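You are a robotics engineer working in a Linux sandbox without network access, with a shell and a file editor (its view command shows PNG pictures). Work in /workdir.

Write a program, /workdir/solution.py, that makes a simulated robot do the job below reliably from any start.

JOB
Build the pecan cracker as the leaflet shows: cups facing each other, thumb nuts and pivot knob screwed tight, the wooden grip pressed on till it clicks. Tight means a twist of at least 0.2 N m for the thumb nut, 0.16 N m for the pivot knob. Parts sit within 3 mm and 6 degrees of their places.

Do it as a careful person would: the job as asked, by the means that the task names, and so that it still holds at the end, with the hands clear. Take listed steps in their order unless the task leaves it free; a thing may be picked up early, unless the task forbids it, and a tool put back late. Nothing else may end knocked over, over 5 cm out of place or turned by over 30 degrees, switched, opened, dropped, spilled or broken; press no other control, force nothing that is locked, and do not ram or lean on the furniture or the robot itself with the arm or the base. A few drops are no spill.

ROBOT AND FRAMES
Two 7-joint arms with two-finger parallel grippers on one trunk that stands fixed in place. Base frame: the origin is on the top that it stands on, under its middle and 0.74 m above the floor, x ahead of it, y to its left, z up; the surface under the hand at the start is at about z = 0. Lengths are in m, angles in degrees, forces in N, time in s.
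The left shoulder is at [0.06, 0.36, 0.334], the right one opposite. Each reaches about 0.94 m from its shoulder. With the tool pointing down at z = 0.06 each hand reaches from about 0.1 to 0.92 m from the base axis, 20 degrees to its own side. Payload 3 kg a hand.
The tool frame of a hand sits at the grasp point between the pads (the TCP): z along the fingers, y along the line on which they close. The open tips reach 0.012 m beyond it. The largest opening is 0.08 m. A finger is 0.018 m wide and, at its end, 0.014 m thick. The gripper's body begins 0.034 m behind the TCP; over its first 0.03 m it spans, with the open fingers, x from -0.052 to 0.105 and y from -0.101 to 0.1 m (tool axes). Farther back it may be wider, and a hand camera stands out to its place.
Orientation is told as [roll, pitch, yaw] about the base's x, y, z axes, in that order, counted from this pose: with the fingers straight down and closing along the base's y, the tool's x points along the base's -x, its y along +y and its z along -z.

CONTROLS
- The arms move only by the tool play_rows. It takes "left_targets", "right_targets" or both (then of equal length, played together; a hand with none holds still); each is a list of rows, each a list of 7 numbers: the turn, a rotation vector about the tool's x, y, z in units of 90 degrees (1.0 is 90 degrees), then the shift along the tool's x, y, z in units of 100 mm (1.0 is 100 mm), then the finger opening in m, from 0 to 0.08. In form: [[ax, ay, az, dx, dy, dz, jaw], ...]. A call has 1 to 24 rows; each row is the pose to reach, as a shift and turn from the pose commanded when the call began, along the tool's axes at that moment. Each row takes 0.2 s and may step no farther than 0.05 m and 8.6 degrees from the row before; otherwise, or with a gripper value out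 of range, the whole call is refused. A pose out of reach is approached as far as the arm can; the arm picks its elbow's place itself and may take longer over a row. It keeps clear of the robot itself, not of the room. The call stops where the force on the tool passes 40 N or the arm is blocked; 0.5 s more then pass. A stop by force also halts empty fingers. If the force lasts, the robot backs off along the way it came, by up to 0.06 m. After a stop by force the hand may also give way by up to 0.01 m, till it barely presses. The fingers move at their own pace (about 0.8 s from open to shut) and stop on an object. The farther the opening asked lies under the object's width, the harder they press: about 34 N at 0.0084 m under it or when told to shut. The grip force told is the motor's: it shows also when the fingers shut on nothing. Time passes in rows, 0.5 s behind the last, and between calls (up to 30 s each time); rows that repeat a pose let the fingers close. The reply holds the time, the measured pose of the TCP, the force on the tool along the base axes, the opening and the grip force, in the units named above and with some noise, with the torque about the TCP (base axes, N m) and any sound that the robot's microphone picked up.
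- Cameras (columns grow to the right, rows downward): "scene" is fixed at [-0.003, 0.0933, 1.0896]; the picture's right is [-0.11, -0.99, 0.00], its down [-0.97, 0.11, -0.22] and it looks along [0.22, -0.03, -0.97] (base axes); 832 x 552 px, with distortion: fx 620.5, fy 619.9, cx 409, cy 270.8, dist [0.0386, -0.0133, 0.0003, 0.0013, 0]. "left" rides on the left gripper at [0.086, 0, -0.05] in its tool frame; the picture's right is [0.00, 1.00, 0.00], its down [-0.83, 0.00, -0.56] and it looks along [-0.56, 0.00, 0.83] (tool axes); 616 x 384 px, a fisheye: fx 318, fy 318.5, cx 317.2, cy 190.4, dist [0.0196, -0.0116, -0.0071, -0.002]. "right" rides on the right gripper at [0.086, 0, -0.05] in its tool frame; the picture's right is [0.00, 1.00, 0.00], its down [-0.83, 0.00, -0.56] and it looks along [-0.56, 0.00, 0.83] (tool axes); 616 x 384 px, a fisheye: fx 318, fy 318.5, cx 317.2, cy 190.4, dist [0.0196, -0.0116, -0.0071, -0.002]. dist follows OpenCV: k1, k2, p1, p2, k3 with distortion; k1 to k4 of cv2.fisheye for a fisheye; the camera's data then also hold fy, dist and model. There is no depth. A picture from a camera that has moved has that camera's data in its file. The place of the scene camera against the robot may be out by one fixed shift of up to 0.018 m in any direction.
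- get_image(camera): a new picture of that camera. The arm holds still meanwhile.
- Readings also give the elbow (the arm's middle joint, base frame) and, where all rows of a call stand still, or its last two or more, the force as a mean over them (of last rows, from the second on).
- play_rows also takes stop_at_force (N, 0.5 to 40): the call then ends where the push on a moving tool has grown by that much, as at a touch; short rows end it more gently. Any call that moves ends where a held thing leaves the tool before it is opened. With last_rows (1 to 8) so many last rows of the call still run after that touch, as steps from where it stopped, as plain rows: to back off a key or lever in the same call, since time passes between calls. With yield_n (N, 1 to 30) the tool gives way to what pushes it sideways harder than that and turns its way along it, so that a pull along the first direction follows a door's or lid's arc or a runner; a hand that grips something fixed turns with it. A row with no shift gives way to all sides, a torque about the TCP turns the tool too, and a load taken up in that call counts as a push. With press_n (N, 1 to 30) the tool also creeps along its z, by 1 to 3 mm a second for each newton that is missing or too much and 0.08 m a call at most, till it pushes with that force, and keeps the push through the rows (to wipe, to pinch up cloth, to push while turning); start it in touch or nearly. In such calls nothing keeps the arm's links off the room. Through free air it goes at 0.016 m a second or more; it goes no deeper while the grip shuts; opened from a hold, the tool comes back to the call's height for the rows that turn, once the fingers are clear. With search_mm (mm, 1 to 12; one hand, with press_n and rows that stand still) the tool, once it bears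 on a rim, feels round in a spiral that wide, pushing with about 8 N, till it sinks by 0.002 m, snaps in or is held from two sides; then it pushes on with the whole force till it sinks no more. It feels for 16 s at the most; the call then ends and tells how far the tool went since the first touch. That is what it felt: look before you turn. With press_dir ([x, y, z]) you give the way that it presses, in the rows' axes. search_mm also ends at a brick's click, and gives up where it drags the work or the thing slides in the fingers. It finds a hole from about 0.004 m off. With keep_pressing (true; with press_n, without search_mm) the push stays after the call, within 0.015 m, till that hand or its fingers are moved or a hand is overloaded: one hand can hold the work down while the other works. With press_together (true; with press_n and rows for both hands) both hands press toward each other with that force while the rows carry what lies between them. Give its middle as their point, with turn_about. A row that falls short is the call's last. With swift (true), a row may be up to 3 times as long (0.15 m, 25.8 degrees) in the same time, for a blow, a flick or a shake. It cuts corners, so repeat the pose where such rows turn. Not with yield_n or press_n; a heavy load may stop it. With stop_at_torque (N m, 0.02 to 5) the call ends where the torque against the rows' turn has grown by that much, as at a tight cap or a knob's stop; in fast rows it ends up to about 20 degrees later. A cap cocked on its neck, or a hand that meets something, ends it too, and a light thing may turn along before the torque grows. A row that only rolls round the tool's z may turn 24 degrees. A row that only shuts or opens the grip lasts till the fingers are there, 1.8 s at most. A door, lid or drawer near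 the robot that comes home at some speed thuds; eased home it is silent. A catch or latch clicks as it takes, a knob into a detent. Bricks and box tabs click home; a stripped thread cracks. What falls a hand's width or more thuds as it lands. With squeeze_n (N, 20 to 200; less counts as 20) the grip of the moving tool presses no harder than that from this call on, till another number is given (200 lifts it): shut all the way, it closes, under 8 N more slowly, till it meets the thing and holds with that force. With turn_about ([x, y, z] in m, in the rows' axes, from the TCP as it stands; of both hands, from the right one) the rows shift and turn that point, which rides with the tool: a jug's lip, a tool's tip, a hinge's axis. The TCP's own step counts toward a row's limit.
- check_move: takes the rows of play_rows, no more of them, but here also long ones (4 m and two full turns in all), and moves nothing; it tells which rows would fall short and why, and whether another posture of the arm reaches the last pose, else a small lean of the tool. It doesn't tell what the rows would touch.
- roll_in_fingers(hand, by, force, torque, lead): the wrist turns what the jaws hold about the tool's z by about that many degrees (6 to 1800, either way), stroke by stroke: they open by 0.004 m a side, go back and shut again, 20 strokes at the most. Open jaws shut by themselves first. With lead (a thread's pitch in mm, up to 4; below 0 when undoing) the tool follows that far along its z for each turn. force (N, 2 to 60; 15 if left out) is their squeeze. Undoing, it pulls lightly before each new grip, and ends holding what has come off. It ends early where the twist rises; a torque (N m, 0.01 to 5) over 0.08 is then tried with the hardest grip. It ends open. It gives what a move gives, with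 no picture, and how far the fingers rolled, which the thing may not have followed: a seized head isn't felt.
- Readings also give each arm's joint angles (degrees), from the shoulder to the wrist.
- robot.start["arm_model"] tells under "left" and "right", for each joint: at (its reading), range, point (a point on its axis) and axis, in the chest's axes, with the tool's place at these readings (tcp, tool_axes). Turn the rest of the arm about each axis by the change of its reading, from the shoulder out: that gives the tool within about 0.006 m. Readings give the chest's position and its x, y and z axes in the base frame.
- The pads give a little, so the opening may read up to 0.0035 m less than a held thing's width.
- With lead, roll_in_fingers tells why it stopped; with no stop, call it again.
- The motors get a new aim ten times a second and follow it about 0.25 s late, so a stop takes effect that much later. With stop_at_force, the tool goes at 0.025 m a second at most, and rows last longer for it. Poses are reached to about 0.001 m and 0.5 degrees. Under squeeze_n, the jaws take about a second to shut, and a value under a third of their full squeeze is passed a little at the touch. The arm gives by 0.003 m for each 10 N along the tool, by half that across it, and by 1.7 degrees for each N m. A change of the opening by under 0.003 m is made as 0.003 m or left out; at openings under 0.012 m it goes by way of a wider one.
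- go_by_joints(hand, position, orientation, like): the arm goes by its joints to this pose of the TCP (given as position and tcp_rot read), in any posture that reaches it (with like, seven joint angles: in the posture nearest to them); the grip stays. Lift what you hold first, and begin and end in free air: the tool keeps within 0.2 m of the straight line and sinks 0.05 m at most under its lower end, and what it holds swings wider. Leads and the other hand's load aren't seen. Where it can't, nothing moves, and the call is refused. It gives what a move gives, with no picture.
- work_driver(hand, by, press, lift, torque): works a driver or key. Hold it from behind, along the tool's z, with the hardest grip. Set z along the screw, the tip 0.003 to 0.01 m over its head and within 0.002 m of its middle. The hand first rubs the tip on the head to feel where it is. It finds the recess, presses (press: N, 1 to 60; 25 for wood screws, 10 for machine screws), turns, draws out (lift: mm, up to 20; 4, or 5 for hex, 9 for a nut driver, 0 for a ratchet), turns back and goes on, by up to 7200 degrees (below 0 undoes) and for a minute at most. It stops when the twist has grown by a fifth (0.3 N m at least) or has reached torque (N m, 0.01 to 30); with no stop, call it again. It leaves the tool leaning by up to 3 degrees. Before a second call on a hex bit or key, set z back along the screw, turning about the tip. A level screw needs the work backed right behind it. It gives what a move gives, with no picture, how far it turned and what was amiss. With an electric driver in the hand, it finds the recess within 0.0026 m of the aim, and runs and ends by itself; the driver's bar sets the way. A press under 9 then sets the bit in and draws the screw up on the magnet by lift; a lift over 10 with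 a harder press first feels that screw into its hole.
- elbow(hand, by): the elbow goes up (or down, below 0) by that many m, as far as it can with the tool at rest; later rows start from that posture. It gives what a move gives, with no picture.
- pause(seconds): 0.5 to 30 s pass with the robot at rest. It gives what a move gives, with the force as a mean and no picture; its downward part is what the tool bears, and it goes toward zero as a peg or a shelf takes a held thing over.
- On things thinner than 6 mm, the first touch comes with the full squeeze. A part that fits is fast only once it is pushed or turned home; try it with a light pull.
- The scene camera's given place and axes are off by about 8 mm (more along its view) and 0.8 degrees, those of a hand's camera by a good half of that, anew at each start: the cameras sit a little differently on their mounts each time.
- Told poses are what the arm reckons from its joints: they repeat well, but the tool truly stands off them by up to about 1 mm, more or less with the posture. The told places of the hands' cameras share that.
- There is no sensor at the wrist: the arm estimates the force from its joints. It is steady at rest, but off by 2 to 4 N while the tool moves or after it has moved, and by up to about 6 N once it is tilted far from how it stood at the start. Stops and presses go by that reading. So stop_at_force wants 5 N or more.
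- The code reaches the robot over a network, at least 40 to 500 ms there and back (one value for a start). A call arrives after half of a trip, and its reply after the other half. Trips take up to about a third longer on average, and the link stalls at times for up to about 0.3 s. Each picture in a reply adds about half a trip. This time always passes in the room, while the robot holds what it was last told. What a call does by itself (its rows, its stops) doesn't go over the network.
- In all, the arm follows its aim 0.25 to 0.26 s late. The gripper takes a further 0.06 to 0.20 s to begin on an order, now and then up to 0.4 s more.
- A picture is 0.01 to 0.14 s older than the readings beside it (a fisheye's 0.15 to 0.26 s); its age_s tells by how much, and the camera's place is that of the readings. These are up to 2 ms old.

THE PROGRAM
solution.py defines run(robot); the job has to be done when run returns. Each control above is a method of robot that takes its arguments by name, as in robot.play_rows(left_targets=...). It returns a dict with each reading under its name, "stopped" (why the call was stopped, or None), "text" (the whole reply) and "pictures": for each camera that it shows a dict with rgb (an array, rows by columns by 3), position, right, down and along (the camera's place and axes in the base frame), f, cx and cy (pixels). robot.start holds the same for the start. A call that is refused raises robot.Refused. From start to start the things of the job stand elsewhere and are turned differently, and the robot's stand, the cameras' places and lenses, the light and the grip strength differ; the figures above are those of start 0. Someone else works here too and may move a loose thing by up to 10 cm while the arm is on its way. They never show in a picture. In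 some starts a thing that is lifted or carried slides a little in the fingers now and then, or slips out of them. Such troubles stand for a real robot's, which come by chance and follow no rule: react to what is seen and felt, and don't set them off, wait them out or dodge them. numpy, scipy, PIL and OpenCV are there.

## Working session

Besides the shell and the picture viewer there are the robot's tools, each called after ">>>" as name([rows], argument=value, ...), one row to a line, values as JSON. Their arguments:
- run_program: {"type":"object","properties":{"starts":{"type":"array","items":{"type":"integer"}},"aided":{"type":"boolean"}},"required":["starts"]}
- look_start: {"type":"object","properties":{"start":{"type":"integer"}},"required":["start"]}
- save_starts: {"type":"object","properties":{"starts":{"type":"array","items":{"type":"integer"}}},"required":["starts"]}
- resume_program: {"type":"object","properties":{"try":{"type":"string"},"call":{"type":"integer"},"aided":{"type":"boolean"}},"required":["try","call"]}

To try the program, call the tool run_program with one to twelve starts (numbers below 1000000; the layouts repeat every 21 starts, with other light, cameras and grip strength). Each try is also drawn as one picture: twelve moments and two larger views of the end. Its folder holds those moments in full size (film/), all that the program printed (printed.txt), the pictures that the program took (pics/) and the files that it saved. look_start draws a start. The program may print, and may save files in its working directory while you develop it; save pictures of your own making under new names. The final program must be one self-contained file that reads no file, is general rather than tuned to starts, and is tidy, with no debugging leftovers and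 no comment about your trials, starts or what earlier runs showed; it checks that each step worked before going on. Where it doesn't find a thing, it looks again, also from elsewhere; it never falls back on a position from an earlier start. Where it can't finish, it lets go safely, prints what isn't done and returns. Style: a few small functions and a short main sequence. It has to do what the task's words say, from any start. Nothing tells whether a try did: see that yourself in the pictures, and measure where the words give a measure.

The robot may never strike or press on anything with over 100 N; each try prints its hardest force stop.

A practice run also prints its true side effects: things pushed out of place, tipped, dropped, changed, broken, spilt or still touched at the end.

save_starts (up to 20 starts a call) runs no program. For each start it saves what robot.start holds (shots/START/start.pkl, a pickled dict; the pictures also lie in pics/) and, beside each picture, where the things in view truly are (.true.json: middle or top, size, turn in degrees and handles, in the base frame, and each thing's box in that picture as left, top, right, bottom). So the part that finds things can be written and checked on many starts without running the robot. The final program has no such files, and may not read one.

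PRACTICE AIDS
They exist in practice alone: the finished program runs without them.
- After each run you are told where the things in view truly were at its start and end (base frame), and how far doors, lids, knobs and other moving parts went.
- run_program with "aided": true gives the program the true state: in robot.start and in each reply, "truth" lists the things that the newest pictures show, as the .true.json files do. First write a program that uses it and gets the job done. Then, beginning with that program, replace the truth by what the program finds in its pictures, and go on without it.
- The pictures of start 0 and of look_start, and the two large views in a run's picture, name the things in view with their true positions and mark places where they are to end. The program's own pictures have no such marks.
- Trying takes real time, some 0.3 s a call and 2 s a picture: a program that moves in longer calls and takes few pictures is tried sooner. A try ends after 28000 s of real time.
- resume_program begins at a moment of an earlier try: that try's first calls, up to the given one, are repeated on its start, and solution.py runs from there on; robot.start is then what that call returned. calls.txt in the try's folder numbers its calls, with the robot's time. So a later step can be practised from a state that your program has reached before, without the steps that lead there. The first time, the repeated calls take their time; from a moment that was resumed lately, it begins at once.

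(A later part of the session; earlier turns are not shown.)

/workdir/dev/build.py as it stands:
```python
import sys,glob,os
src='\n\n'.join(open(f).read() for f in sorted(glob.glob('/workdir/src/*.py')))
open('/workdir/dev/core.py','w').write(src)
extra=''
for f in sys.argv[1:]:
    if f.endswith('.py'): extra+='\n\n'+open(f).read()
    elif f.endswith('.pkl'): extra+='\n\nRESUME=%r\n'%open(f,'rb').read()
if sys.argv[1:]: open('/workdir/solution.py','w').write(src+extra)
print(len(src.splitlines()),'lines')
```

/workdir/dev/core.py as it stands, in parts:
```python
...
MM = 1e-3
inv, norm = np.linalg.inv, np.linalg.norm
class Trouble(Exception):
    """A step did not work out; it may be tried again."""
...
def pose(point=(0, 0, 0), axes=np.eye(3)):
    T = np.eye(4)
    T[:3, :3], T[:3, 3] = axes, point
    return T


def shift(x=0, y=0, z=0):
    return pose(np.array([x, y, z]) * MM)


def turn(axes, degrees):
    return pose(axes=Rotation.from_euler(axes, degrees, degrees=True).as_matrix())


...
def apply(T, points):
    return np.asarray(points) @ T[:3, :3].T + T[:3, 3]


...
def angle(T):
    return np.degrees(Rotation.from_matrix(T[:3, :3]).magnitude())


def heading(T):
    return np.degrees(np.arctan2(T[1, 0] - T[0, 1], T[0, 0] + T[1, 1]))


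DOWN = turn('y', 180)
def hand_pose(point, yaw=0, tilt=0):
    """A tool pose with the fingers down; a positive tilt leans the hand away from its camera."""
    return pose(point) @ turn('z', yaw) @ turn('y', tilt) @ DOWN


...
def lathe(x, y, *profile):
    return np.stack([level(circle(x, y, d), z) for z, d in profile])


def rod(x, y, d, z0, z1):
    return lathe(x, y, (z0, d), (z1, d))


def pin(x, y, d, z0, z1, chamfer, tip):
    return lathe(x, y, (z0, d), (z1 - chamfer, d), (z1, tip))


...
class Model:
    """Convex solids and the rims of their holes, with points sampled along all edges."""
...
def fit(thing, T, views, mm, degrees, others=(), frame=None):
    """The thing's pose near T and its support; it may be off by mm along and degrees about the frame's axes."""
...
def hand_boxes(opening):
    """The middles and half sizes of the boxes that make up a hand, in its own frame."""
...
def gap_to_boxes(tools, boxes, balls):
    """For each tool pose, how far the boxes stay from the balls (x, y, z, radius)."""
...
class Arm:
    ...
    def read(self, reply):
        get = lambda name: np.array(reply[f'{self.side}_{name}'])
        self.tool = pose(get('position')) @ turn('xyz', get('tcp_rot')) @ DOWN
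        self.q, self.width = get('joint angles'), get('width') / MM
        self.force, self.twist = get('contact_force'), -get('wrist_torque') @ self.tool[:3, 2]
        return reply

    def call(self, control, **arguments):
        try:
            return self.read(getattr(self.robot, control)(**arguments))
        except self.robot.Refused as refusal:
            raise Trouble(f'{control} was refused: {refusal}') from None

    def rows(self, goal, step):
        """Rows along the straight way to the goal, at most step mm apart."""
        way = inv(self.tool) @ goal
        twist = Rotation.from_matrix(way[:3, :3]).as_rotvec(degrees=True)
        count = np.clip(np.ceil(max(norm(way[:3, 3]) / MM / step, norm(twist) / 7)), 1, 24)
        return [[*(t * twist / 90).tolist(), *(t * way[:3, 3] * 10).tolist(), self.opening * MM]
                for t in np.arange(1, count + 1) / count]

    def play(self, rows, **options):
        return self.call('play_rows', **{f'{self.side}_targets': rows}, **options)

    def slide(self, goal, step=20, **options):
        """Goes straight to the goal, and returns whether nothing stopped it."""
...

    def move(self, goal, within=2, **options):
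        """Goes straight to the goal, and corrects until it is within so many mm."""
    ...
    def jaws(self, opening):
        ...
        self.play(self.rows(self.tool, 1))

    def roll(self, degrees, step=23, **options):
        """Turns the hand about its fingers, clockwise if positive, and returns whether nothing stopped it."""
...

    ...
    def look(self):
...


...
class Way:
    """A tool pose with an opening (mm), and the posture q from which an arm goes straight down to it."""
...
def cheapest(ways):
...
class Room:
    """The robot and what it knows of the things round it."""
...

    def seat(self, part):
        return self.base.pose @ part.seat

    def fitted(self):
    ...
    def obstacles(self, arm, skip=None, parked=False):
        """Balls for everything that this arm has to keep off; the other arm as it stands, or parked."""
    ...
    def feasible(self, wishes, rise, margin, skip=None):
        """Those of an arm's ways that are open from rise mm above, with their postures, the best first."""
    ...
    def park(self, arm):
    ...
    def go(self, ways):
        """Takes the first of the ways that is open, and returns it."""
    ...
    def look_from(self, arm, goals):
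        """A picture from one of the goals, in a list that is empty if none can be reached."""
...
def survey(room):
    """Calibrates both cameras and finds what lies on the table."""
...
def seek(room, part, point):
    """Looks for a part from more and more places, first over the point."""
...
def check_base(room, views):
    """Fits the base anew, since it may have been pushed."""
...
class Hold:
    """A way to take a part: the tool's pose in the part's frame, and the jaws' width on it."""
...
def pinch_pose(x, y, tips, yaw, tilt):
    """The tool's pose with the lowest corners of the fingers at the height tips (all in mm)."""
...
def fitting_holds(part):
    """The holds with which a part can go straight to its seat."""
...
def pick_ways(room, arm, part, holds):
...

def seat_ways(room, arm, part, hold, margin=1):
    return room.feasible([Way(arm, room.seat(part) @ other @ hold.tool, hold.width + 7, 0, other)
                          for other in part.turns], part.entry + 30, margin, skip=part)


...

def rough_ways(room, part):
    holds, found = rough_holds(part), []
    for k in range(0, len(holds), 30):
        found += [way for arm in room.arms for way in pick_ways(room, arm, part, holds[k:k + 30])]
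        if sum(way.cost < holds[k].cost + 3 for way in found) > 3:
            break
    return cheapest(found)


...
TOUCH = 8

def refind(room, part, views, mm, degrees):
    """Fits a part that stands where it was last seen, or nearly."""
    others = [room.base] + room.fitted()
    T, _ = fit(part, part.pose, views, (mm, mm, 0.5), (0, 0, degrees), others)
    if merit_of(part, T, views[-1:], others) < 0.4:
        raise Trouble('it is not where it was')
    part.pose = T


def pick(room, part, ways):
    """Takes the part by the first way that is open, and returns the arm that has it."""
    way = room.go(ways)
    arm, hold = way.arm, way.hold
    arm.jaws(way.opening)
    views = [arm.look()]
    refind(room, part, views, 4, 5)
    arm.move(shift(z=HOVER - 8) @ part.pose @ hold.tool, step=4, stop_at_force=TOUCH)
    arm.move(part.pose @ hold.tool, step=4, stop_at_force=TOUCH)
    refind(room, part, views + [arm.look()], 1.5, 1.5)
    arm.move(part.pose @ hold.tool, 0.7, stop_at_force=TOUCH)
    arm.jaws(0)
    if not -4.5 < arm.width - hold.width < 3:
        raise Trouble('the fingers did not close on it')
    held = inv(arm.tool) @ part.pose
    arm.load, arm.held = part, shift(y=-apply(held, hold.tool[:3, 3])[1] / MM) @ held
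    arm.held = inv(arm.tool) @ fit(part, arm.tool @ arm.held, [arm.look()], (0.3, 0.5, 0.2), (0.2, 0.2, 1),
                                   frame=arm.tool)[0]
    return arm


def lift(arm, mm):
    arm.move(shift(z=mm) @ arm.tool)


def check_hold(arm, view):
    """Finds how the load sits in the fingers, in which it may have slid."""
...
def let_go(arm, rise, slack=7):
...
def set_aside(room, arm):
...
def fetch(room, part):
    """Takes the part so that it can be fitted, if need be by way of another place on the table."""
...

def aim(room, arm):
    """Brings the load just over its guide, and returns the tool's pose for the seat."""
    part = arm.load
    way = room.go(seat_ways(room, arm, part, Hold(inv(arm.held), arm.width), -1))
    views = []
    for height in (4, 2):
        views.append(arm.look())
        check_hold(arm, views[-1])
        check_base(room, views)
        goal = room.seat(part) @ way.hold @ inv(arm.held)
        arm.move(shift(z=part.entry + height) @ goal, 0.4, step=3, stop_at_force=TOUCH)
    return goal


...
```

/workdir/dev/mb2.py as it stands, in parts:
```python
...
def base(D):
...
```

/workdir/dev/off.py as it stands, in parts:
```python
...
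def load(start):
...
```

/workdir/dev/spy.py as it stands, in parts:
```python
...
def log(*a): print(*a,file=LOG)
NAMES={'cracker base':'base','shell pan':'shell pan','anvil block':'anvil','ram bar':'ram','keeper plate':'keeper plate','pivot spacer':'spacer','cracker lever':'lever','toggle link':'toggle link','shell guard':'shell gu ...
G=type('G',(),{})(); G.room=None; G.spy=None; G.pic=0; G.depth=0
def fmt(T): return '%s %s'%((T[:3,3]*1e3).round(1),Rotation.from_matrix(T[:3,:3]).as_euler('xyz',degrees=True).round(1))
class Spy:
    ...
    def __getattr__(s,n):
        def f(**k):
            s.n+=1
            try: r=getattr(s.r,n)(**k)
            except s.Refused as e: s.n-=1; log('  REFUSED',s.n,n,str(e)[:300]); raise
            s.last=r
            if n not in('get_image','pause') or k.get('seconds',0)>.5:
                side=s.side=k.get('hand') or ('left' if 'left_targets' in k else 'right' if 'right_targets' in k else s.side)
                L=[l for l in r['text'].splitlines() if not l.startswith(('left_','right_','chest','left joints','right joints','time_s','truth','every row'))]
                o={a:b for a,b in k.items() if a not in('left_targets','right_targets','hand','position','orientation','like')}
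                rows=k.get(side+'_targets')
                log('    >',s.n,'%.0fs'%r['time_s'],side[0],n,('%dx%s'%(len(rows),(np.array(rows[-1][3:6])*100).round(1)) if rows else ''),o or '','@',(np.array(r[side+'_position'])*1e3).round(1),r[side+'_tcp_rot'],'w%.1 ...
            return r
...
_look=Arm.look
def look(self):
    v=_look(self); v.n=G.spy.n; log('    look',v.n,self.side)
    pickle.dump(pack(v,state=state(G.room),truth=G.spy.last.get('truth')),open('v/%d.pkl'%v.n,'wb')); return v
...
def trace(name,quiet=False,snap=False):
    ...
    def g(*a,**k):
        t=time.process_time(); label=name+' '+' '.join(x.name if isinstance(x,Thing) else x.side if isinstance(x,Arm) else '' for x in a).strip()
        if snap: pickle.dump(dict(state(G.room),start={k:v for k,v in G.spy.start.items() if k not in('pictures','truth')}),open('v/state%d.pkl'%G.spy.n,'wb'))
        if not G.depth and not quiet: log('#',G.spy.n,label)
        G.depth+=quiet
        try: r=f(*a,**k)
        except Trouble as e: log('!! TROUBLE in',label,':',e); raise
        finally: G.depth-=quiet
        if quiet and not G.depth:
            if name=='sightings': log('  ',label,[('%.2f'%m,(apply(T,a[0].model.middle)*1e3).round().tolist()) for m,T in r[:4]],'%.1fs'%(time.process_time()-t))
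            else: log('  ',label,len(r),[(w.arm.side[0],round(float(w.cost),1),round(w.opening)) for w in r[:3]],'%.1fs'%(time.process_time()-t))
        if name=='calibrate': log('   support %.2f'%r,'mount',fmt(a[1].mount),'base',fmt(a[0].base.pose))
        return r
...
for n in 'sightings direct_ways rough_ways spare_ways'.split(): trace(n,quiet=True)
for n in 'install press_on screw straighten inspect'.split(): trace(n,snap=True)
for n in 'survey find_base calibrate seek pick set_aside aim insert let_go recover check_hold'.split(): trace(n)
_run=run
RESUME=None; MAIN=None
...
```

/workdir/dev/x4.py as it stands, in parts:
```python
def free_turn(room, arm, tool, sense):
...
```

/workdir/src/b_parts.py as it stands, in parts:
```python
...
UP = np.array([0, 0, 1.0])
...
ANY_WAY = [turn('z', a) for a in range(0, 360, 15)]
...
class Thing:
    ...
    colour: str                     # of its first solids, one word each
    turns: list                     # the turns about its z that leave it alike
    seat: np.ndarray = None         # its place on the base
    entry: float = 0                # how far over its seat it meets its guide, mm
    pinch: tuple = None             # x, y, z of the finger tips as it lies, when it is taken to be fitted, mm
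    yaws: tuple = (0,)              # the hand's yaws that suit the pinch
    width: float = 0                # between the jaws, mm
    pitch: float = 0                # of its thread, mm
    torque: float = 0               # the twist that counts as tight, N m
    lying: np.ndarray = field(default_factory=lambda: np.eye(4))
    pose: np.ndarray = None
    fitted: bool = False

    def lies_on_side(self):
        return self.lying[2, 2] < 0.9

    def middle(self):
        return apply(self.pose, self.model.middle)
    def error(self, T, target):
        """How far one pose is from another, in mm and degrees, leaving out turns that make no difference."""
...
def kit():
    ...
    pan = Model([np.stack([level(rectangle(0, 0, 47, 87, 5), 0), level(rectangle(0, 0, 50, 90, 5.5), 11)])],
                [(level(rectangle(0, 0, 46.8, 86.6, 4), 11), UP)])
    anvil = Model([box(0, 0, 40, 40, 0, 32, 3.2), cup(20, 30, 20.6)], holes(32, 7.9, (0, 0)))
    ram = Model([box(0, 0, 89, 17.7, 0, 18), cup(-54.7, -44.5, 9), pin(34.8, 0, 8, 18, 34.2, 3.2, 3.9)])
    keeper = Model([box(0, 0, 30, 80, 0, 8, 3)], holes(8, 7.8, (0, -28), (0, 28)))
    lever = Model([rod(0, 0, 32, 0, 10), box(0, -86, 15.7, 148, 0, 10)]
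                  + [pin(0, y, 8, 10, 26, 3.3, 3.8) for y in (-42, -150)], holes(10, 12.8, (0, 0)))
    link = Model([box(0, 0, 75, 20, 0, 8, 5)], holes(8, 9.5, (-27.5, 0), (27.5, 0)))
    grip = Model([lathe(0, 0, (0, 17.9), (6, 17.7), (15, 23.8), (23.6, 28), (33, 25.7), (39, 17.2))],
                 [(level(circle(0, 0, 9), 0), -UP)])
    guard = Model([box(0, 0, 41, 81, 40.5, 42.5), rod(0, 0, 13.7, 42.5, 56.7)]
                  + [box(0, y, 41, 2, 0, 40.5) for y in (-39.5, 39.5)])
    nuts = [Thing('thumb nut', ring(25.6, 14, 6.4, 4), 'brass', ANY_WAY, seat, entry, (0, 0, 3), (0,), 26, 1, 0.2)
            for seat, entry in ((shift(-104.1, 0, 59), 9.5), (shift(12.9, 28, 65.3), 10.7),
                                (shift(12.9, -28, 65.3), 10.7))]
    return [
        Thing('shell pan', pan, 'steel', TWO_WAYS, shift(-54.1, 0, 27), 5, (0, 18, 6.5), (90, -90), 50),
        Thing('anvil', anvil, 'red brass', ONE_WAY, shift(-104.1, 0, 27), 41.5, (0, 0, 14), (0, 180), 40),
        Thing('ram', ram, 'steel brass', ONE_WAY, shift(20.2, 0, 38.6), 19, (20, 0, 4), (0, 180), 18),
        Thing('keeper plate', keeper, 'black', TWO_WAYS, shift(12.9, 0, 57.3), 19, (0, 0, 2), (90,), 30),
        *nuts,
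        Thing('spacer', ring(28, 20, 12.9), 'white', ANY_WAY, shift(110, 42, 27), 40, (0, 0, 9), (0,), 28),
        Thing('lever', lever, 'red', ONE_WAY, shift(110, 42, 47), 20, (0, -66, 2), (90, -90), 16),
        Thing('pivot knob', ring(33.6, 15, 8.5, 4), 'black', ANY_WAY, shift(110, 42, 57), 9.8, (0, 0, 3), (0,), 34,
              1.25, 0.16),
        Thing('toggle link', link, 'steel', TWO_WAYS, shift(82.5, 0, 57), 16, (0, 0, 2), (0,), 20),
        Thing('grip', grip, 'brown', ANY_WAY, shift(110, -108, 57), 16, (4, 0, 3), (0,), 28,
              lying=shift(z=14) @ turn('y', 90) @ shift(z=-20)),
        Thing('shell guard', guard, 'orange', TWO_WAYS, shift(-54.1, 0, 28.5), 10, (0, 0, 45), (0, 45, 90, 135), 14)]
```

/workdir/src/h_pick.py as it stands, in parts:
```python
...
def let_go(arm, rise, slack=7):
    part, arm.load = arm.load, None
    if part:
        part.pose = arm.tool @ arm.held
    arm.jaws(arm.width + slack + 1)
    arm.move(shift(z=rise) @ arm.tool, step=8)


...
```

View /workdir/tmp/a.jpg

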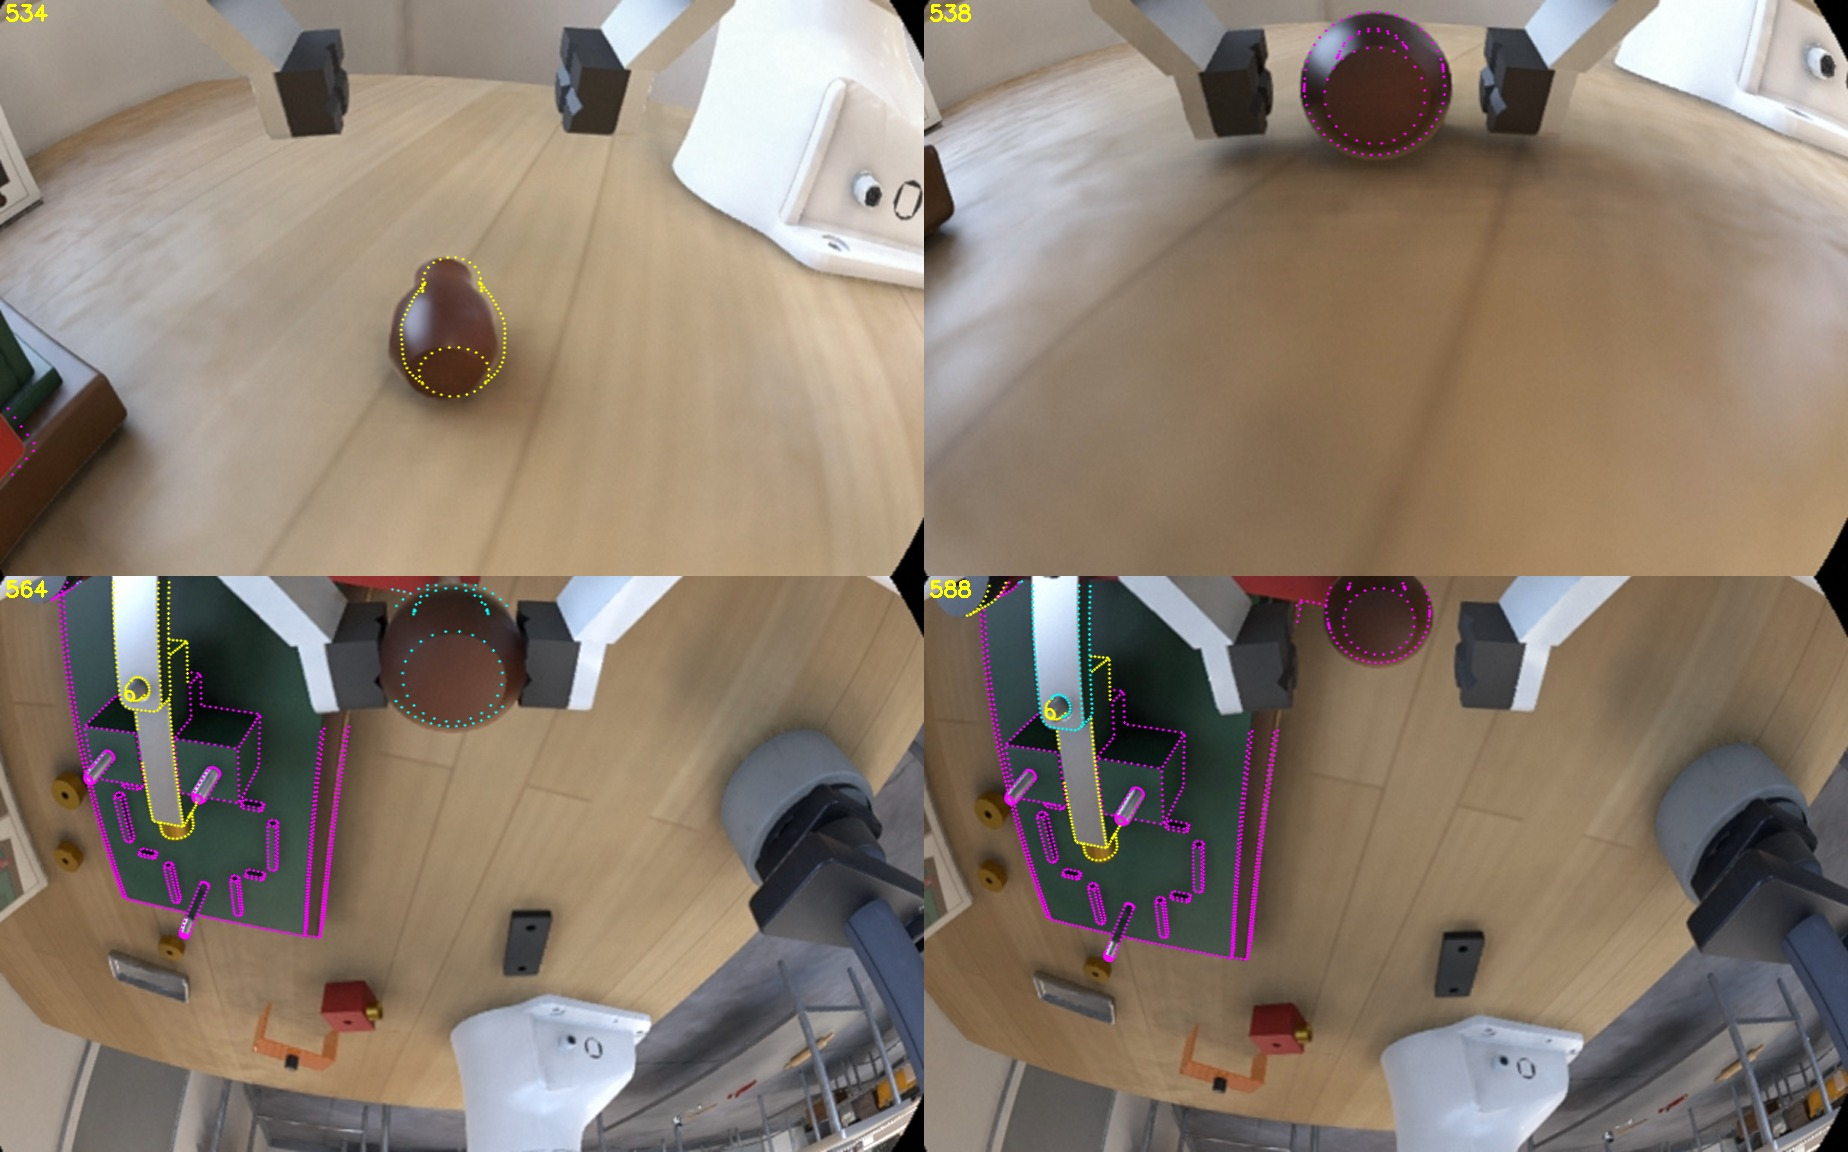

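```bash
cd /workdir && export OPENBLAS_NUM_THREADS=1 && python3 - <<'E'
p='src/b_parts.py'; s=open(p).read()
s=s.replace('''    grip = Model([lathe(0, 0, (0, 17.9), (6, 17.7), (15, 23.8), (23.6, 28), (33, 25.7), (39, 17.2))],
''','''    grip = Model([lathe(0, 0, (6, 17.7), (15, 23.8), (23.6, 28), (33, 25.7), (39, 17.2)), rod(0, 0, 17.8, 0, 7)],
''')
s=s.replace('''    torque: float = 0               # the twist that counts as tight, N m
''','''    clicks: bool = False            # whether it is pressed on
    guide: str = None               # the part that it goes on, where that has play
    needs: tuple = ()               # the parts that have to stand right for it
''')
s=s.replace("26, 1, 0.2)","26, 1)").replace('''(0,), 34,
              1.25, 0.16),''','''(0,), 34, 1.25),''')
s=s.replace("16, (0, 0, 2), (0,), 20),","16, (0, 0, 2), (0,), 20,\n              needs=('ram', 'lever')),")
s=s.replace('''shift(110, -108, 57), 16, (4, 0, 3), (0,), 28,
              lying=''','''shift(110, -108, 57), 18, (4, 0, 3), (0,), 28, clicks=True, guide='lever',
              needs=('lever',), lying=''')
s=s.replace("(0, 45, 90, 135), 14)]","(0, 45, 90, 135), 14,\n              guide='shell pan')]")
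s=s.replace("shift(12.9, 0, 57.3), 19","shift(12.9, 0, 57.7), 19").replace("28, 65.3), 10.7","28, 65.7), 10.3")
open(p,'w').write(s)

p='src/e_room.py'; s=open(p).read()
s=s.replace('''    def seat(self, part):
        return self.base.pose @ part.seat
''','''    def part(self, name):
        return next(part for part in self.parts if part.name == name)

    def seat(self, part):
        return self.base.pose @ part.seat

    def target(self, part):
        """The seat, shifted as far as the part's guide stands off its own."""
        seat = self.seat(part)
        if part.guide:
            guide = self.part(part.guide)
            seat[:2, 3] = (guide.pose @ inv(guide.seat) @ part.seat)[:2, 3]
        return seat
''')
open(p,'w').write(s)

p='src/g_handle.py'; s=open(p).read()
s=s.replace('''def seat_ways(room, arm, part, hold, margin=1):
    return room.feasible([Way(arm, room.seat(part) @ other @ hold.tool, hold.width + 7, 0, other)
                          for other in part.turns], part.entry + 30, margin, skip=part)
''','''def free_turn(room, arm, part, tool, q, sense=1):
    """How many degrees the open hand can roll round a part, clear of other things and of its joint's end."""
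    turns = np.arange(0, abs(arm.limits[int(sense > 0), 6] - q[6]) - 10, 10)
    gaps = gap_to_boxes([tool @ turn('z', sense * a) for a in turns], hand_boxes(part.width + 16),
                        room.obstacles(arm, part, parked=True))
    return 10 * max(0, int(np.cumprod(gaps > MM).sum()) - 1)


def seat_ways(room, arm, part, hold, margin=1):
    ways = room.feasible([Way(arm, room.seat(part) @ other @ hold.tool, hold.width + 7, 0, other)
                          for other in part.turns], part.entry + 30, margin, skip=part)
    if part.pitch:
        for way in ways:
            way.cost += 200 / (20 + free_turn(room, arm, part, way.goal, way.q))
    return cheapest(ways)
''')
s=s.replace('''def rough_ways(''','''def regrip_ways(room, part):
    """The ways to take hold of a part that stands on the base."""
    holds = ([Hold(pinch_pose(0, 0, 16, 0, 0), part.width)] if part.clicks else fitting_holds(part))
    holds = [Hold(other @ hold.tool, hold.width) for hold in holds for other in part.turns]
    return cheapest([way for arm in room.arms for way in pick_ways(room, arm, part, holds)])


def rough_ways(''')
open(p,'w').write(s)

p='src/h_pick.py'; s=open(p).read()
s=s[:s.index('def aim(')].rstrip()+'\n'
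s=s.replace("def refind(room, part, views, mm, degrees):","def refind(room, part, views, mm, degrees, merit):").replace("others) < 0.4:","others) < merit:")
s=s.replace("refind(room, part, views, 4, 5)","refind(room, part, views, 4, 5, 0.4)").replace("[arm.look()], 1.5, 1.5)","[arm.look()], 1.5, 1.5, 0.3)")
s=s.replace('''    arm.move(shift(z=mm) @ arm.tool)
''','''    if not arm.slide(shift(z=mm) @ arm.tool):
        raise Trouble('it slipped out of the fingers' if arm.width < 3 else 'it is stuck')
''')
open(p,'w').write(s)

open('src/i_fit.py','w').write('''# ---------------------------------------------------------------- fitting parts

def aim(room, arm):
    """Brings the load just over its guide, and returns the tool's pose for the seat."""
    part = arm.load
    way = room.go(seat_ways(room, arm, part, Hold(inv(arm.held), arm.width), -1))
    views = []
    for height in (4, 2):
        views.append(arm.look())
        check_hold(arm, views[-1])
        check_base(room, views)
        goal = room.target(part) @ way.hold @ inv(arm.held)
        arm.move(shift(z=part.entry + height) @ goal, 0.5, step=3, stop_at_force=TOUCH)
    return goal


def height_over(arm, goal):
    return (arm.tool[2, 3] - goal[2, 3]) / MM


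def lower(arm, goal, below, step, force):
    """Goes down to so many mm below the goal, or until the push has grown by the force."""
    return arm.play(arm.rows(shift(z=-height_over(arm, goal) - below) @ arm.tool, step), stop_at_force=force)


def insert(arm, goal, short):
    """Lowers the load until it stands less than so many mm short; feels for the way in where it is stopped."""
    for _ in range(3):
        lower(arm, goal, 2, 1 if arm.load.pitch else 2, TOUCH)
        if arm.width < 3:
            raise Trouble('it slipped out of the fingers')
        if height_over(arm, goal) < short:
            return
        arm.play(arm.rows(arm.tool, 1), press_n=8, search_mm=3, press_dir=(-arm.tool[2, :3]).tolist())
    raise Trouble('it does not go in')


def settle(arm, mm):
    """Rubs the load to and fro under a light push, so that it drops in all round."""
    arm.play([[0, 0, 0, x * mm / 100, y * mm / 100, 0, 0] for x, y in ((1, 0), (-1, 0), (0, 1), (0, -1), (0, 0))
              for _ in range(4)], press_n=6)


def press_on(arm, goal):
    """Pushes the load home, harder each time, until it clicks; returns whether it did."""
    return any('heard' in lower(arm, goal, force / 3, 1, force)['text'] for force in (10, 16, 24, 34))


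def centre(room, arm):
    """Shifts the seated load along the base to its very place."""
    part = arm.load
    goal = min((room.seat(part) @ other @ inv(arm.held) for other in part.turns), key=lambda T: angle(inv(T) @ arm.tool))
    goal = goal if part.turns is not ANY_WAY else pose((room.seat(part) - arm.tool @ arm.held)[:3, 3]) @ arm.tool
    arm.slide(shift(z=height_over(arm, goal)) @ goal, 1, stop_at_force=TOUCH)
    return goal


def screw(room, arm, goal):
    """Turns the load down its thread, stroke by stroke, until the fingers slip on it and it proves tight."""
    part, needed = arm.load, 360 * height_over(arm, goal) / arm.load.pitch
    upright = hand_pose(apply(room.seat(part), (0, 0, 0.015)), heading(arm.tool @ DOWN))
    back, ahead = (free_turn(room, arm, part, upright, arm.q, sense) for sense in (-1, 1))
    if back + ahead < 60:
        raise Trouble('there is no room to turn it')
    start, first = upright @ turn('z', -back), arm.q[6] - back

    def rewind(to=0):
        arm.jaws(part.width + 6)
        arm.roll(first + to - arm.q[6])
        arm.move(start @ turn('z', to), 1.2, stop_at_force=15)

    def stroke(degrees):
        rewind()
        arm.jaws(0)
        if abs(arm.width - part.width) > 4.5 or not arm.roll(degrees):
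            raise Trouble('it does not turn on its thread')

    arm.roll(ahead, press_n=4)
    arm.load, part.pose = None, room.seat(part)
    for turned in range(2 * ahead + back, int(needed) + 1500, back + ahead):
        stroke(back + ahead)
        if turned > needed - (700 if arm.twist > 0.15 else 0):
            stroke(40)
            rewind(15)
            reply = arm.call('roll_in_fingers', hand=arm.side, by=45, force=60, torque=0.25, lead=part.pitch)
            if 'torque asked for' in reply['text']:
                return
    raise Trouble('it does not get tight')


def close_views(room, part):
    """Two pictures of a part on the base, from different sides."""
    point, views = apply(room.seat(part), part.model.middle) * (1, 1, 0) + 0.135 * UP, []
    arm = min(room.arms, key=lambda arm: norm(arm.tool[:3, 3] - point))
    yaw = heading(arm.tool @ DOWN)
    for turns in ((0, 20, -20, 40, -40), (80, -80, 110, -110, 150, -150)):
        views += room.look_from(arm, [hand_pose(point, yaw + a) @ shift(x=-25) for a in turns])
    return views


def measure(room, part):
    """Finds how a part sits at its seat, and returns by how many mm and degrees it is off."""
    views, others = close_views(room, part), [room.base] + room.fitted()
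    check_base(room, views)
    found = [fit(part, T, views, mm, degrees, others) for T, mm, degrees in
             ((part.pose, (1, 1, 0.5), (0.3, 0.3, 1)), (part.pose, 3, 4))]
    T, support = max(found[0], (found[1][0], found[1][1] - 0.04), key=lambda item: item[1])
    if support < 0.35:
        raise Trouble('it is not at its seat')
    part.pose = T
    return part.error(T, room.seat(part))


def is_caught(room, part):
    """Whether a part is down in its guide, on its thread or on its pin."""
    off = inv(room.seat(part)) @ part.pose
    x, y, z = (apply(off, part.model.middle) - part.model.middle) / MM
    return np.hypot(x, y) < 16 and off[2, 2] > 0.998 and -3 < z < (part.entry if part.pitch or part.clicks else 2)


def install(room, part):
    """Takes a part from wherever it is to its seat, makes it fast, and checks how it sits."""
    if part.pose is None:
        seek(room, part, room.base.middle())
    again = is_caught(room, part)
    if again:
        arm = pick(room, part, regrip_ways(room, part))
        goal = centre(room, arm)
    else:
        arm = fetch(room, part)
        goal = aim(room, arm)
        insert(arm, goal, part.entry - 0.7 if part.pitch else 10 if part.clicks else 1.5)
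    if part.pitch:
        screw(room, arm, goal)
    elif part.clicks:
        if not press_on(arm, goal) and not again:
            raise Trouble('it does not click')
        centre(room, arm)
    elif part.name == 'shell pan':
        settle(arm, 2)
    let_go(arm, part.entry + 30)
    distance, degrees = measure(room, part)
    if distance > 2.2 or degrees > 3.5:
        raise Trouble(f'it sits {distance:.0f} mm and {degrees:.0f} degrees off')
    part.fitted = True


def true_up(room, part):
    """Sets a fitted part right again if it has shifted."""
    if measure(room, part)[0] > 1.6 and is_caught(room, part):
        arm = pick(room, part, regrip_ways(room, part))
        centre(room, arm)
        let_go(arm, part.entry + 30)
        measure(room, part)
''')

open('src/j_main.py','w').write('''# ---------------------------------------------------------------- the job

def back_off(arm):
    """Raises a low hand; it keeps its load unless that is lost or stuck."""
    def rise():
        return arm.tool[2, 3] > 0.13 or arm.slide(shift(z=140 - arm.tool[2, 3] / MM) @ arm.tool, 4, stop_at_force=12)

    if arm.opening == 0 and (not arm.load or arm.width < 3 or not rise()):
        let_go(arm, 0)
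    rise()


def recover(room, part):
    """Gets the hands free after a trouble, and finds out anew where the part is."""
    for arm in room.arms:
        back_off(arm)
    for arm in room.arms:
        if arm.load:
            set_aside(room, arm)
    point = room.base.middle() if part.pose is None else part.middle()
    if part.pose is not None and part.error(part.pose, room.seat(part))[0] < part.entry + 15:
        try:
            return measure(room, part)
        except Trouble:
            pass
    if not part.fitted:
        seek(room, part, point)


def persist(room, part, step):
    """Tries a step until it works."""
    for attempt in range(7):
        try:
            if attempt:
                recover(room, part)
            step(room, part)
            room.tried = []
            return
        except Trouble as error:
            trouble = Trouble(f'{part.name}: {error}')
            print(trouble)
    raise trouble


def leave(room):
    """Puts down what the hands still hold, and takes them clear of the work."""
    for arm in room.arms:
        try:
            back_off(arm)
            if arm.load:
                set_aside(room, arm)
            room.park(arm)
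        except Trouble as trouble:
            print(f'The {arm.side} hand stays where it is: {trouble}.')


def run(robot):
    room = Room(robot)
    try:
        survey(room)
        for part in room.parts:
            for name in part.needs:
                persist(room, room.part(name), true_up)
            persist(room, part, install)
    except Trouble as trouble:
        print(f'Stopped at {trouble}. Not fitted:', ', '.join(part.name for part in room.parts if not part.fitted))
    leave(room)
''')
p='dev/spy.py'; s=open(p).read()
s=s.replace("'install press_on screw straighten inspect'","'install true_up'").replace("recover check_hold'","recover check_hold press_on screw measure centre leave'")
s=s.replace('''        if name=='calibrate':''','''        if name=='measure':
            part=a[1]; est=apply(part.pose,part.model.middle); ts=[t for t in G.truth if NAMES[t['name']]==part.name]
            log('   MEASURED',part.name,'%.1f mm %.1f deg'%r,fmt(inv(a[0].seat(part))@part.pose),'|',truth_rel(part))
        if name=='calibrate':''')
s=s.replace('''_run=run''','''def truth_rel(part):
    est=part.middle(); ts=[t for t in G.truth if NAMES[t['name']]==part.name]; b=[t for t in G.truth if t['name']=='cracker base']
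    if not ts or not b: return ''
    t=min(ts,key=lambda t:norm(t['centre']-est)); B=pose((*b[0]['centre'][:2],0))@turn('z',b[0]['yaw'])
    return 'TRUE %s yaw %.0f tilt %s'%(((apply(inv(B),t['centre'])-apply(part.seat,part.model.middle))*1e3).round(1),(t['yaw']-b[0]['yaw']+180)%360-180,t['tilt'])
G.truth=[]
_run=run''')
s=s.replace("    v=_look(self); v.n=G.spy.n;","    v=_look(self); G.truth=G.spy.last.get('truth') or []; v.n=G.spy.n;")
s=s.replace("'truth','every row')","'truth','every row','stops so far')")
open(p,'w').write(s)
E
python3 dev/build.py dev/spy.py; python3 -m pyflakes dev/core.py 2>/dev/null | head; python3 -c "import sys; sys.path.insert(0,'dev'); import core"
```

```text
1470 lines
```

```bash
cd /workdir && python3 - <<'E'
p='src/h_pick.py'; s=open(p).read()
s=s.replace('''    arm.jaws(arm.width + slack + 1)
''','''    if arm.opening == 0:
        arm.jaws(arm.width + slack + 1)
''')
open(p,'w').write(s)
E
python3 dev/build.py dev/spy.py
```

```text
1471 lines
```

>>> run_program(starts=[1,2,3], aided=true)

```text
start 1: the program ran to its end; ended at 616 s after 384 calls; force stops 0; side effects: none; picture: runs/022_start1/film.png
truly, at the start (base frame, m): cracker base middle [0.378, 0.134, 0.038], turned 94.0 degrees; shell pan middle [0.454, 0.509, 0.006], turned 135.0 degrees; anvil block middle [0.298, 0.436, 0.016], turned -99.0 degrees; ram bar middle [0.099, 0.155, 0.017], turned 134.0 degrees; keeper plate middle [0.131, -0.188, 0.004], turned 138.0 degrees; pivot spacer middle [0.329, -0.151, 0.01], turned -49.0 degrees; cracker lever middle [0.37, -0.078, 0.013], turned -85.0 degrees; toggle link middle [0.327, -0.241, 0.004], turned -4.0 degrees; shell guard middle [0.241, 0.547, 0.029], turned 85.0 degrees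; thumb nut middle [0.516, 0.421, 0.007], turned -136.0 degrees; thumb nut middle [0.36, 0.398, 0.007], turned 170.0 degrees; thumb nut middle [0.184, 0.41, 0.007], turned 53.0 degrees; pivot knob middle [0.23, 0.2, 0.008], turned -40.0 degrees; lever grip middle [0.162, 0.017, 0.014], turned 115.0 degrees; leaflet middle [0.628, 0.088, 0.133], turned -80.0 degrees
truly, at the end (base frame, m): cracker base middle [0.378, 0.134, 0.038], turned 94.0 degrees; shell pan middle [0.383, 0.081, 0.033], turned 94.0 degrees; anvil block middle [0.386, 0.035, 0.043], turned 94.0 degrees; ram bar middle [0.378, 0.149, 0.056], turned 95.0 degrees; keeper plate middle [0.131, -0.188, 0.004], turned 138.0 degrees; pivot spacer middle [0.329, -0.151, 0.01], turned -49.0 degrees; cracker lever middle [0.37, -0.078, 0.013], turned -85.0 degrees; toggle link middle [0.327, -0.241, 0.004], turned -4.0 degrees; shell guard middle [0.241, 0.547, 0.029], turned 85.0 degrees; thumb nut middle [0.516, 0.421, 0.007], turned -136.0 degrees; thumb nut middle [0.36, 0.398, 0.007], turned 170.0 degrees; thumb nut middle [0.184, 0.41, 0.007], turned 53.0 degrees; pivot knob middle [0.23, 0.2, 0.008], turned -40.0 degrees; lever grip middle [0.162, 0.017, 0.014], turned 115.0 degrees
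ram: the hand does not reach there
ram: the hand does not reach there
keeper plate: the hand does not reach there
keeper plate: the hand does not reach there
keeper plate: the hand does not reach there
keeper plate: the hand does not reach there
keeper plate: the hand does not reach there
keeper plate: the hand does not reach there
keeper plate: the hand does not reach there
Stopped at keeper plate: the hand does not reach there. Not fitted: keeper plate, thumb nut, thumb nut, thumb nut, spacer, lever, pivot knob, toggle link, grip, shell guard

start 2: the program ran to its end; ended at 1099 s after 517 calls; force stops 0; side effects: cracker lever is still touched; picture: runs/022_start2/film.png
truly, at the start (base frame, m): cracker base middle [0.366, 0.033, 0.038], turned -93.0 degrees; shell pan middle [0.142, 0.148, 0.006], turned 82.0 degrees; anvil block middle [0.373, 0.312, 0.016], turned 60.0 degrees; ram bar middle [0.168, -0.108, 0.017], turned -171.0 degrees; keeper plate middle [0.145, 0.035, 0.004], turned 63.0 degrees; pivot spacer middle [0.265, -0.192, 0.01], turned -60.0 degrees; cracker lever middle [0.389, -0.174, 0.013], turned -84.0 degrees; toggle link middle [0.408, -0.335, 0.004], turned -102.0 degrees; shell guard middle [0.366, 0.43, 0.029], turned -77.0 degrees; thumb nut middle [0.096, 0.217, 0.007], turned 140.0 degrees; thumb nut middle [0.285, 0.327, 0.007], turned 102.0 degrees; thumb nut middle [0.463, 0.287, 0.007], turned -51.0 degrees; pivot knob middle [0.067, -0.125, 0.008], turned 166.0 degrees; lever grip middle [0.098, -0.23, 0.014], turned -117.0 degrees; leaflet middle [0.604, 0.126, 0.133], turned -90.0 degrees
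truly, at the end (base frame, m): cracker base middle [0.366, 0.033, 0.038], turned -93.0 degrees; shell pan middle [0.369, 0.087, 0.033], turned 87.0 degrees; ram bar middle [0.365, 0.017, 0.056], turned -93.0 degrees; pivot spacer middle [0.402, -0.079, 0.037], turned 43.0 degrees; cracker lever middle [0.389, -0.174, 0.136], turned -83.0 degrees; toggle link middle [0.408, -0.335, 0.004], turned -102.0 degrees; shell guard middle [0.366, 0.43, 0.029], turned -77.0 degrees; pivot knob middle [0.067, -0.125, 0.008], turned 166.0 degrees; lever grip middle [0.098, -0.23, 0.014], turned -117.0 degrees; leaflet middle [0.604, 0.126, 0.133], turned -90.0 degrees
lever: there is no free way for the arm
lever: there is no free way for the arm
lever: there is no free way for the arm
lever: there is no free way for the arm
lever: there is no free way for the arm
lever: there is no free way for the arm
lever: there is no free way for the arm
Stopped at lever: there is no free way for the arm. Not fitted: lever, pivot knob, toggle link, grip, shell guard
The left hand stays where it is: there is no free way for the arm.

start 3: the program ran to its end; ended at 1165 s after 617 calls; force stops 0; side effects: cracker lever is still touched; picture: runs/022_start3/film.png
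truly, at the start (base frame, m): cracker base middle [0.347, -0.04, 0.038], turned -103.0 degrees; shell pan middle [0.092, 0.084, 0.006], turned 109.0 degrees; anvil block middle [0.525, 0.243, 0.016], turned -50.0 degrees; ram bar middle [0.14, -0.178, 0.017], turned 4.0 degrees; keeper plate middle [0.042, -0.225, 0.004], turned -23.0 degrees; pivot spacer middle [0.244, -0.253, 0.01], turned -44.0 degrees; cracker lever middle [0.368, -0.255, 0.013], turned -90.0 degrees; toggle link middle [0.514, -0.338, 0.004], turned 80.0 degrees; shell guard middle [0.238, 0.215, 0.029], turned 81.0 degrees; thumb nut middle [0.121, 0.207, 0.007], turned -53.0 degrees; thumb nut middle [0.106, -0.041, 0.007], turned 106.0 degrees; thumb nut middle [0.324, 0.215, 0.007], turned -12.0 degrees; pivot knob middle [0.334, -0.347, 0.008], turned 12.0 degrees; lever grip middle [0.179, -0.244, 0.014], turned 154.0 degrees; leaflet middle [0.637, -0.046, 0.133], turned -93.0 degrees
truly, at the end (base frame, m): cracker base middle [0.346, -0.04, 0.038], turned -103.0 degrees; shell pan middle [0.359, 0.013, 0.033], turned 77.0 degrees; anvil block middle [0.369, 0.057, 0.043], turned -104.0 degrees; ram bar middle [0.343, -0.055, 0.056], turned -103.0 degrees; keeper plate middle [0.344, -0.053, 0.062], turned -103.0 degrees; pivot spacer middle [0.362, -0.157, 0.037], turned 18.0 degrees; cracker lever middle [0.368, -0.255, 0.136], turned -90.0 degrees; toggle link middle [0.514, -0.338, 0.004], turned 80.0 degrees; shell guard middle [0.238, 0.215, 0.029], turned 81.0 degrees; thumb nut middle [0.371, 0.061, 0.066], turned 93.0 degrees; thumb nut middle [0.316, -0.046, 0.073], turned 115.0 degrees; thumb nut middle [0.371, -0.059, 0.073], turned 13.0 degrees; pivot knob middle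 [0.334, -0.347, 0.008], turned 12.0 degrees; lever grip middle [0.179, -0.244, 0.014], turned 154.0 degrees; leaflet middle [0.637, -0.046, 0.133], turned -93.0 degrees
keeper plate: the hand does not reach there
lever: there is no free way for the arm
lever: there is no free way for the arm
lever: there is no free way for the arm
lever: there is no free way for the arm
lever: there is no free way for the arm
lever: there is no free way for the arm
lever: there is no free way for the arm
Stopped at lever: there is no free way for the arm. Not fitted: lever, pivot knob, toggle link, grip, shell guard
The right hand stays where it is: there is no free way for the arm.
```

```bash
cd /workdir; for d in runs/022*; do echo == $d; grep -h "MEASURED\|!!\|heard\|limit at\|REFUSED\|^real\|left the tool\|Error" $d/log.txt | cut -c1-230; done
```

```text
== runs/022_start1
   MEASURED shell pan 1.0 mm 0.8 deg [ 0.2 -0.3 -0.9] [-0.7  0.2 -0.2] | TRUE [ 0.9 -1.3  0.5] yaw 0 tilt 0
   MEASURED anvil 0.5 mm 0.3 deg [-0.1  0.1  0.5] [ 0.  -0.1 -0.3] | TRUE [-0.2 -1.1  0. ] yaw 0 tilt 0
  REFUSED 169 go_by_joints it found no way there; nothing moved
  REFUSED 176 go_by_joints it found no way there; nothing moved
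!! TROUBLE in pick ram : the hand does not reach there
!! TROUBLE in install ram : the hand does not reach there
  REFUSED 188 go_by_joints it found no way there; nothing moved
  REFUSED 194 go_by_joints it found no way there; nothing moved
!! TROUBLE in pick ram : the hand does not reach there
!! TROUBLE in install ram : the hand does not reach there
  REFUSED 206 go_by_joints it found no way there; nothing moved
   MEASURED ram 0.4 mm 0.4 deg [ 0.  -0.3 -0.1] [-0.   0.1  0.4] | TRUE [-0.1 -1.   0.3] yaw 1 tilt 0
  REFUSED 244 go_by_joints it found no way there; nothing moved
  REFUSED 250 go_by_joints it found no way there; nothing moved
!! TROUBLE in pick keeper plate : the hand does not reach there
!! TROUBLE in install keeper plate : the hand does not reach there
  REFUSED 262 go_by_joints it found no way there; nothing moved
  REFUSED 268 go_by_joints it found no way there; nothing moved
!! TROUBLE in pick keeper plate : the hand does not reach there
!! TROUBLE in install keeper plate : the hand does not reach there
  REFUSED 280 go_by_joints it found no way there; nothing moved
  REFUSED 286 go_by_joints it found no way there; nothing moved
!! TROUBLE in pick keeper plate : the hand does not reach there
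!! TROUBLE in install keeper plate : the hand does not reach there
  REFUSED 298 go_by_joints it found no way there; nothing moved
  REFUSED 304 go_by_joints it found no way there; nothing moved
!! TROUBLE in pick keeper plate : the hand does not reach there
!! TROUBLE in install keeper plate : the hand does not reach there
  REFUSED 316 go_by_joints it found no way there; nothing moved
  REFUSED 322 go_by_joints it found no way there; nothing moved
!! TROUBLE in pick keeper plate : the hand does not reach there
!! TROUBLE in install keeper plate : the hand does not reach there
  REFUSED 334 go_by_joints it found no way there; nothing moved
  REFUSED 340 go_by_joints it found no way there; nothing moved
!! TROUBLE in pick keeper plate : the hand does not reach there
!! TROUBLE in install keeper plate : the hand does not reach there
  REFUSED 352 go_by_joints it found no way there; nothing moved
  REFUSED 358 go_by_joints it found no way there; nothing moved
!! TROUBLE in pick keeper plate : the hand does not reach there
!! TROUBLE in install keeper plate : the hand does not reach there
real 544 s cpu 64 s
== runs/022_start2
   MEASURED shell pan 0.8 mm 0.3 deg [-0.5  0.2 -0.6] [ -0.3  -0.1 180. ] | TRUE [0.  0.2 0.5] yaw -180 tilt 0
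   MEASURED anvil 0.7 mm 0.2 deg [ 0.6 -0.4  0.1] [-0.1  0.   0.2] | TRUE [ 1.  -0.1  0. ] yaw 0 tilt 0
   MEASURED ram 1.0 mm 0.2 deg [0.7 0.6 0.4] [0.1 0.1 0.1] | TRUE [0.9 0.8 0.3] yaw 0 tilt 0
   MEASURED keeper plate 0.4 mm 0.3 deg [-0.   0.3 -0.2] [  -0.1    0.1 -179.8] | TRUE [0.1 0.7 0.3] yaw -180 tilt 0
   MEASURED thumb nut 0.2 mm 0.0 deg [-0.  -0.1  0.2] [0. 0. 0.] | TRUE [-0.  -0.4  0. ] yaw -178 tilt 0
   MEASURED thumb nut 0.2 mm 0.1 deg [-0.1 -0.2  0. ] [0.  0.  0.1] | TRUE [-0.3 -0.3  0.3] yaw 173 tilt 0
   MEASURED thumb nut 0.2 mm 0.1 deg [-0.1 -0.1 -0.2] [0. 0. 0.] | TRUE [-0.4 -0.4  0.3] yaw -160 tilt 0
   MEASURED spacer 0.5 mm 0.3 deg [ 0.5 -0.2  0.3] [   0.2    0.3 -150.2] | TRUE [-0.  -0.2  0. ] yaw 136 tilt 0
!! TROUBLE in set_aside left : there is no free way for the arm
!! TROUBLE in install lever : there is no free way for the arm
!! TROUBLE in set_aside left : there is no free way for the arm
!! TROUBLE in recover lever : there is no free way for the arm
!! TROUBLE in set_aside left : there is no free way for the arm
!! TROUBLE in recover lever : there is no free way for the arm
!! TROUBLE in set_aside left : there is no free way for the arm
!! TROUBLE in recover lever : there is no free way for the arm
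!! TROUBLE in set_aside left : there is no free way for the arm
!! TROUBLE in recover lever : there is no free way for the arm
!! TROUBLE in set_aside left : there is no free way for the arm
!! TROUBLE in recover lever : there is no free way for the arm
!! TROUBLE in set_aside left : there is no free way for the arm
!! TROUBLE in recover lever : there is no free way for the arm
!! TROUBLE in set_aside left : there is no free way for the arm
real 1317 s cpu 156 s
== runs/022_start3
   MEASURED shell pan 0.9 mm 0.8 deg [-0.8 -0.  -0.2] [   0.    -0.2 -179.3] | TRUE [-0.5  0.7  0.5] yaw -180 tilt 0
   MEASURED anvil 0.6 mm 0.2 deg [-0.4 -0.5 -0. ] [-0.1  0.2  0. ] | TRUE [-0.6  0.6  0. ] yaw 0 tilt 0
   MEASURED ram 0.6 mm 0.2 deg [0.2 0.4 0.5] [-0.  -0.2  0.1] | TRUE [0.2 0.5 0.3] yaw 0 tilt 0
  REFUSED 176 go_by_joints it found no way there; nothing moved
  REFUSED 183 go_by_joints it found no way there; nothing moved
  REFUSED 187 go_by_joints it found no way there; nothing moved
  REFUSED 191 go_by_joints it found no way there; nothing moved
  REFUSED 195 go_by_joints it found no way there; nothing moved
  REFUSED 199 go_by_joints it found no way there; nothing moved
!! TROUBLE in pick keeper plate : the hand does not reach there
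!! TROUBLE in install keeper plate : the hand does not reach there
   MEASURED keeper plate 0.8 mm 0.5 deg [-0.1  0.7 -0.1] [  -0.    -0.  -179.5] | TRUE [0.2 1.  0.3] yaw 0 tilt 0
   MEASURED thumb nut 0.4 mm 0.0 deg [ 0.  -0.1  0.4] [ 0.   0.  -0.1] | TRUE [0.3 0.7 0. ] yaw -164 tilt 0
   MEASURED thumb nut 0.2 mm 0.0 deg [-0.1 -0.1  0.1] [-0.   0.   0.1] | TRUE [ 0.2 -0.3  0.3] yaw 116 tilt 0
   MEASURED thumb nut 0.1 mm 0.1 deg [-0.  -0.1  0. ] [0.  0.1 0.2] | TRUE [-0.3  0.1  0.3] yaw -142 tilt 0
   MEASURED spacer 0.4 mm 0.1 deg [0.3 0.2 0.2] [  -0.1   -0.1 -179.9] | TRUE [ 0.4 -0.1  0. ] yaw 121 tilt 0
!! TROUBLE in set_aside right : there is no free way for the arm
!! TROUBLE in install lever : there is no free way for the arm
!! TROUBLE in set_aside right : there is no free way for the arm
!! TROUBLE in recover lever : there is no free way for the arm
!! TROUBLE in set_aside right : there is no free way for the arm
!! TROUBLE in recover lever : there is no free way for the arm
!! TROUBLE in set_aside right : there is no free way for the arm
!! TROUBLE in recover lever : there is no free way for the arm
!! TROUBLE in set_aside right : there is no free way for the arm
!! TROUBLE in recover lever : there is no free way for the arm
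!! TROUBLE in set_aside right : there is no free way for the arm
!! TROUBLE in recover lever : there is no free way for the arm
!! TROUBLE in set_aside right : there is no free way for the arm
!! TROUBLE in recover lever : there is no free way for the arm
!! TROUBLE in set_aside right : there is no free way for the arm
real 1446 s cpu 260 s
```

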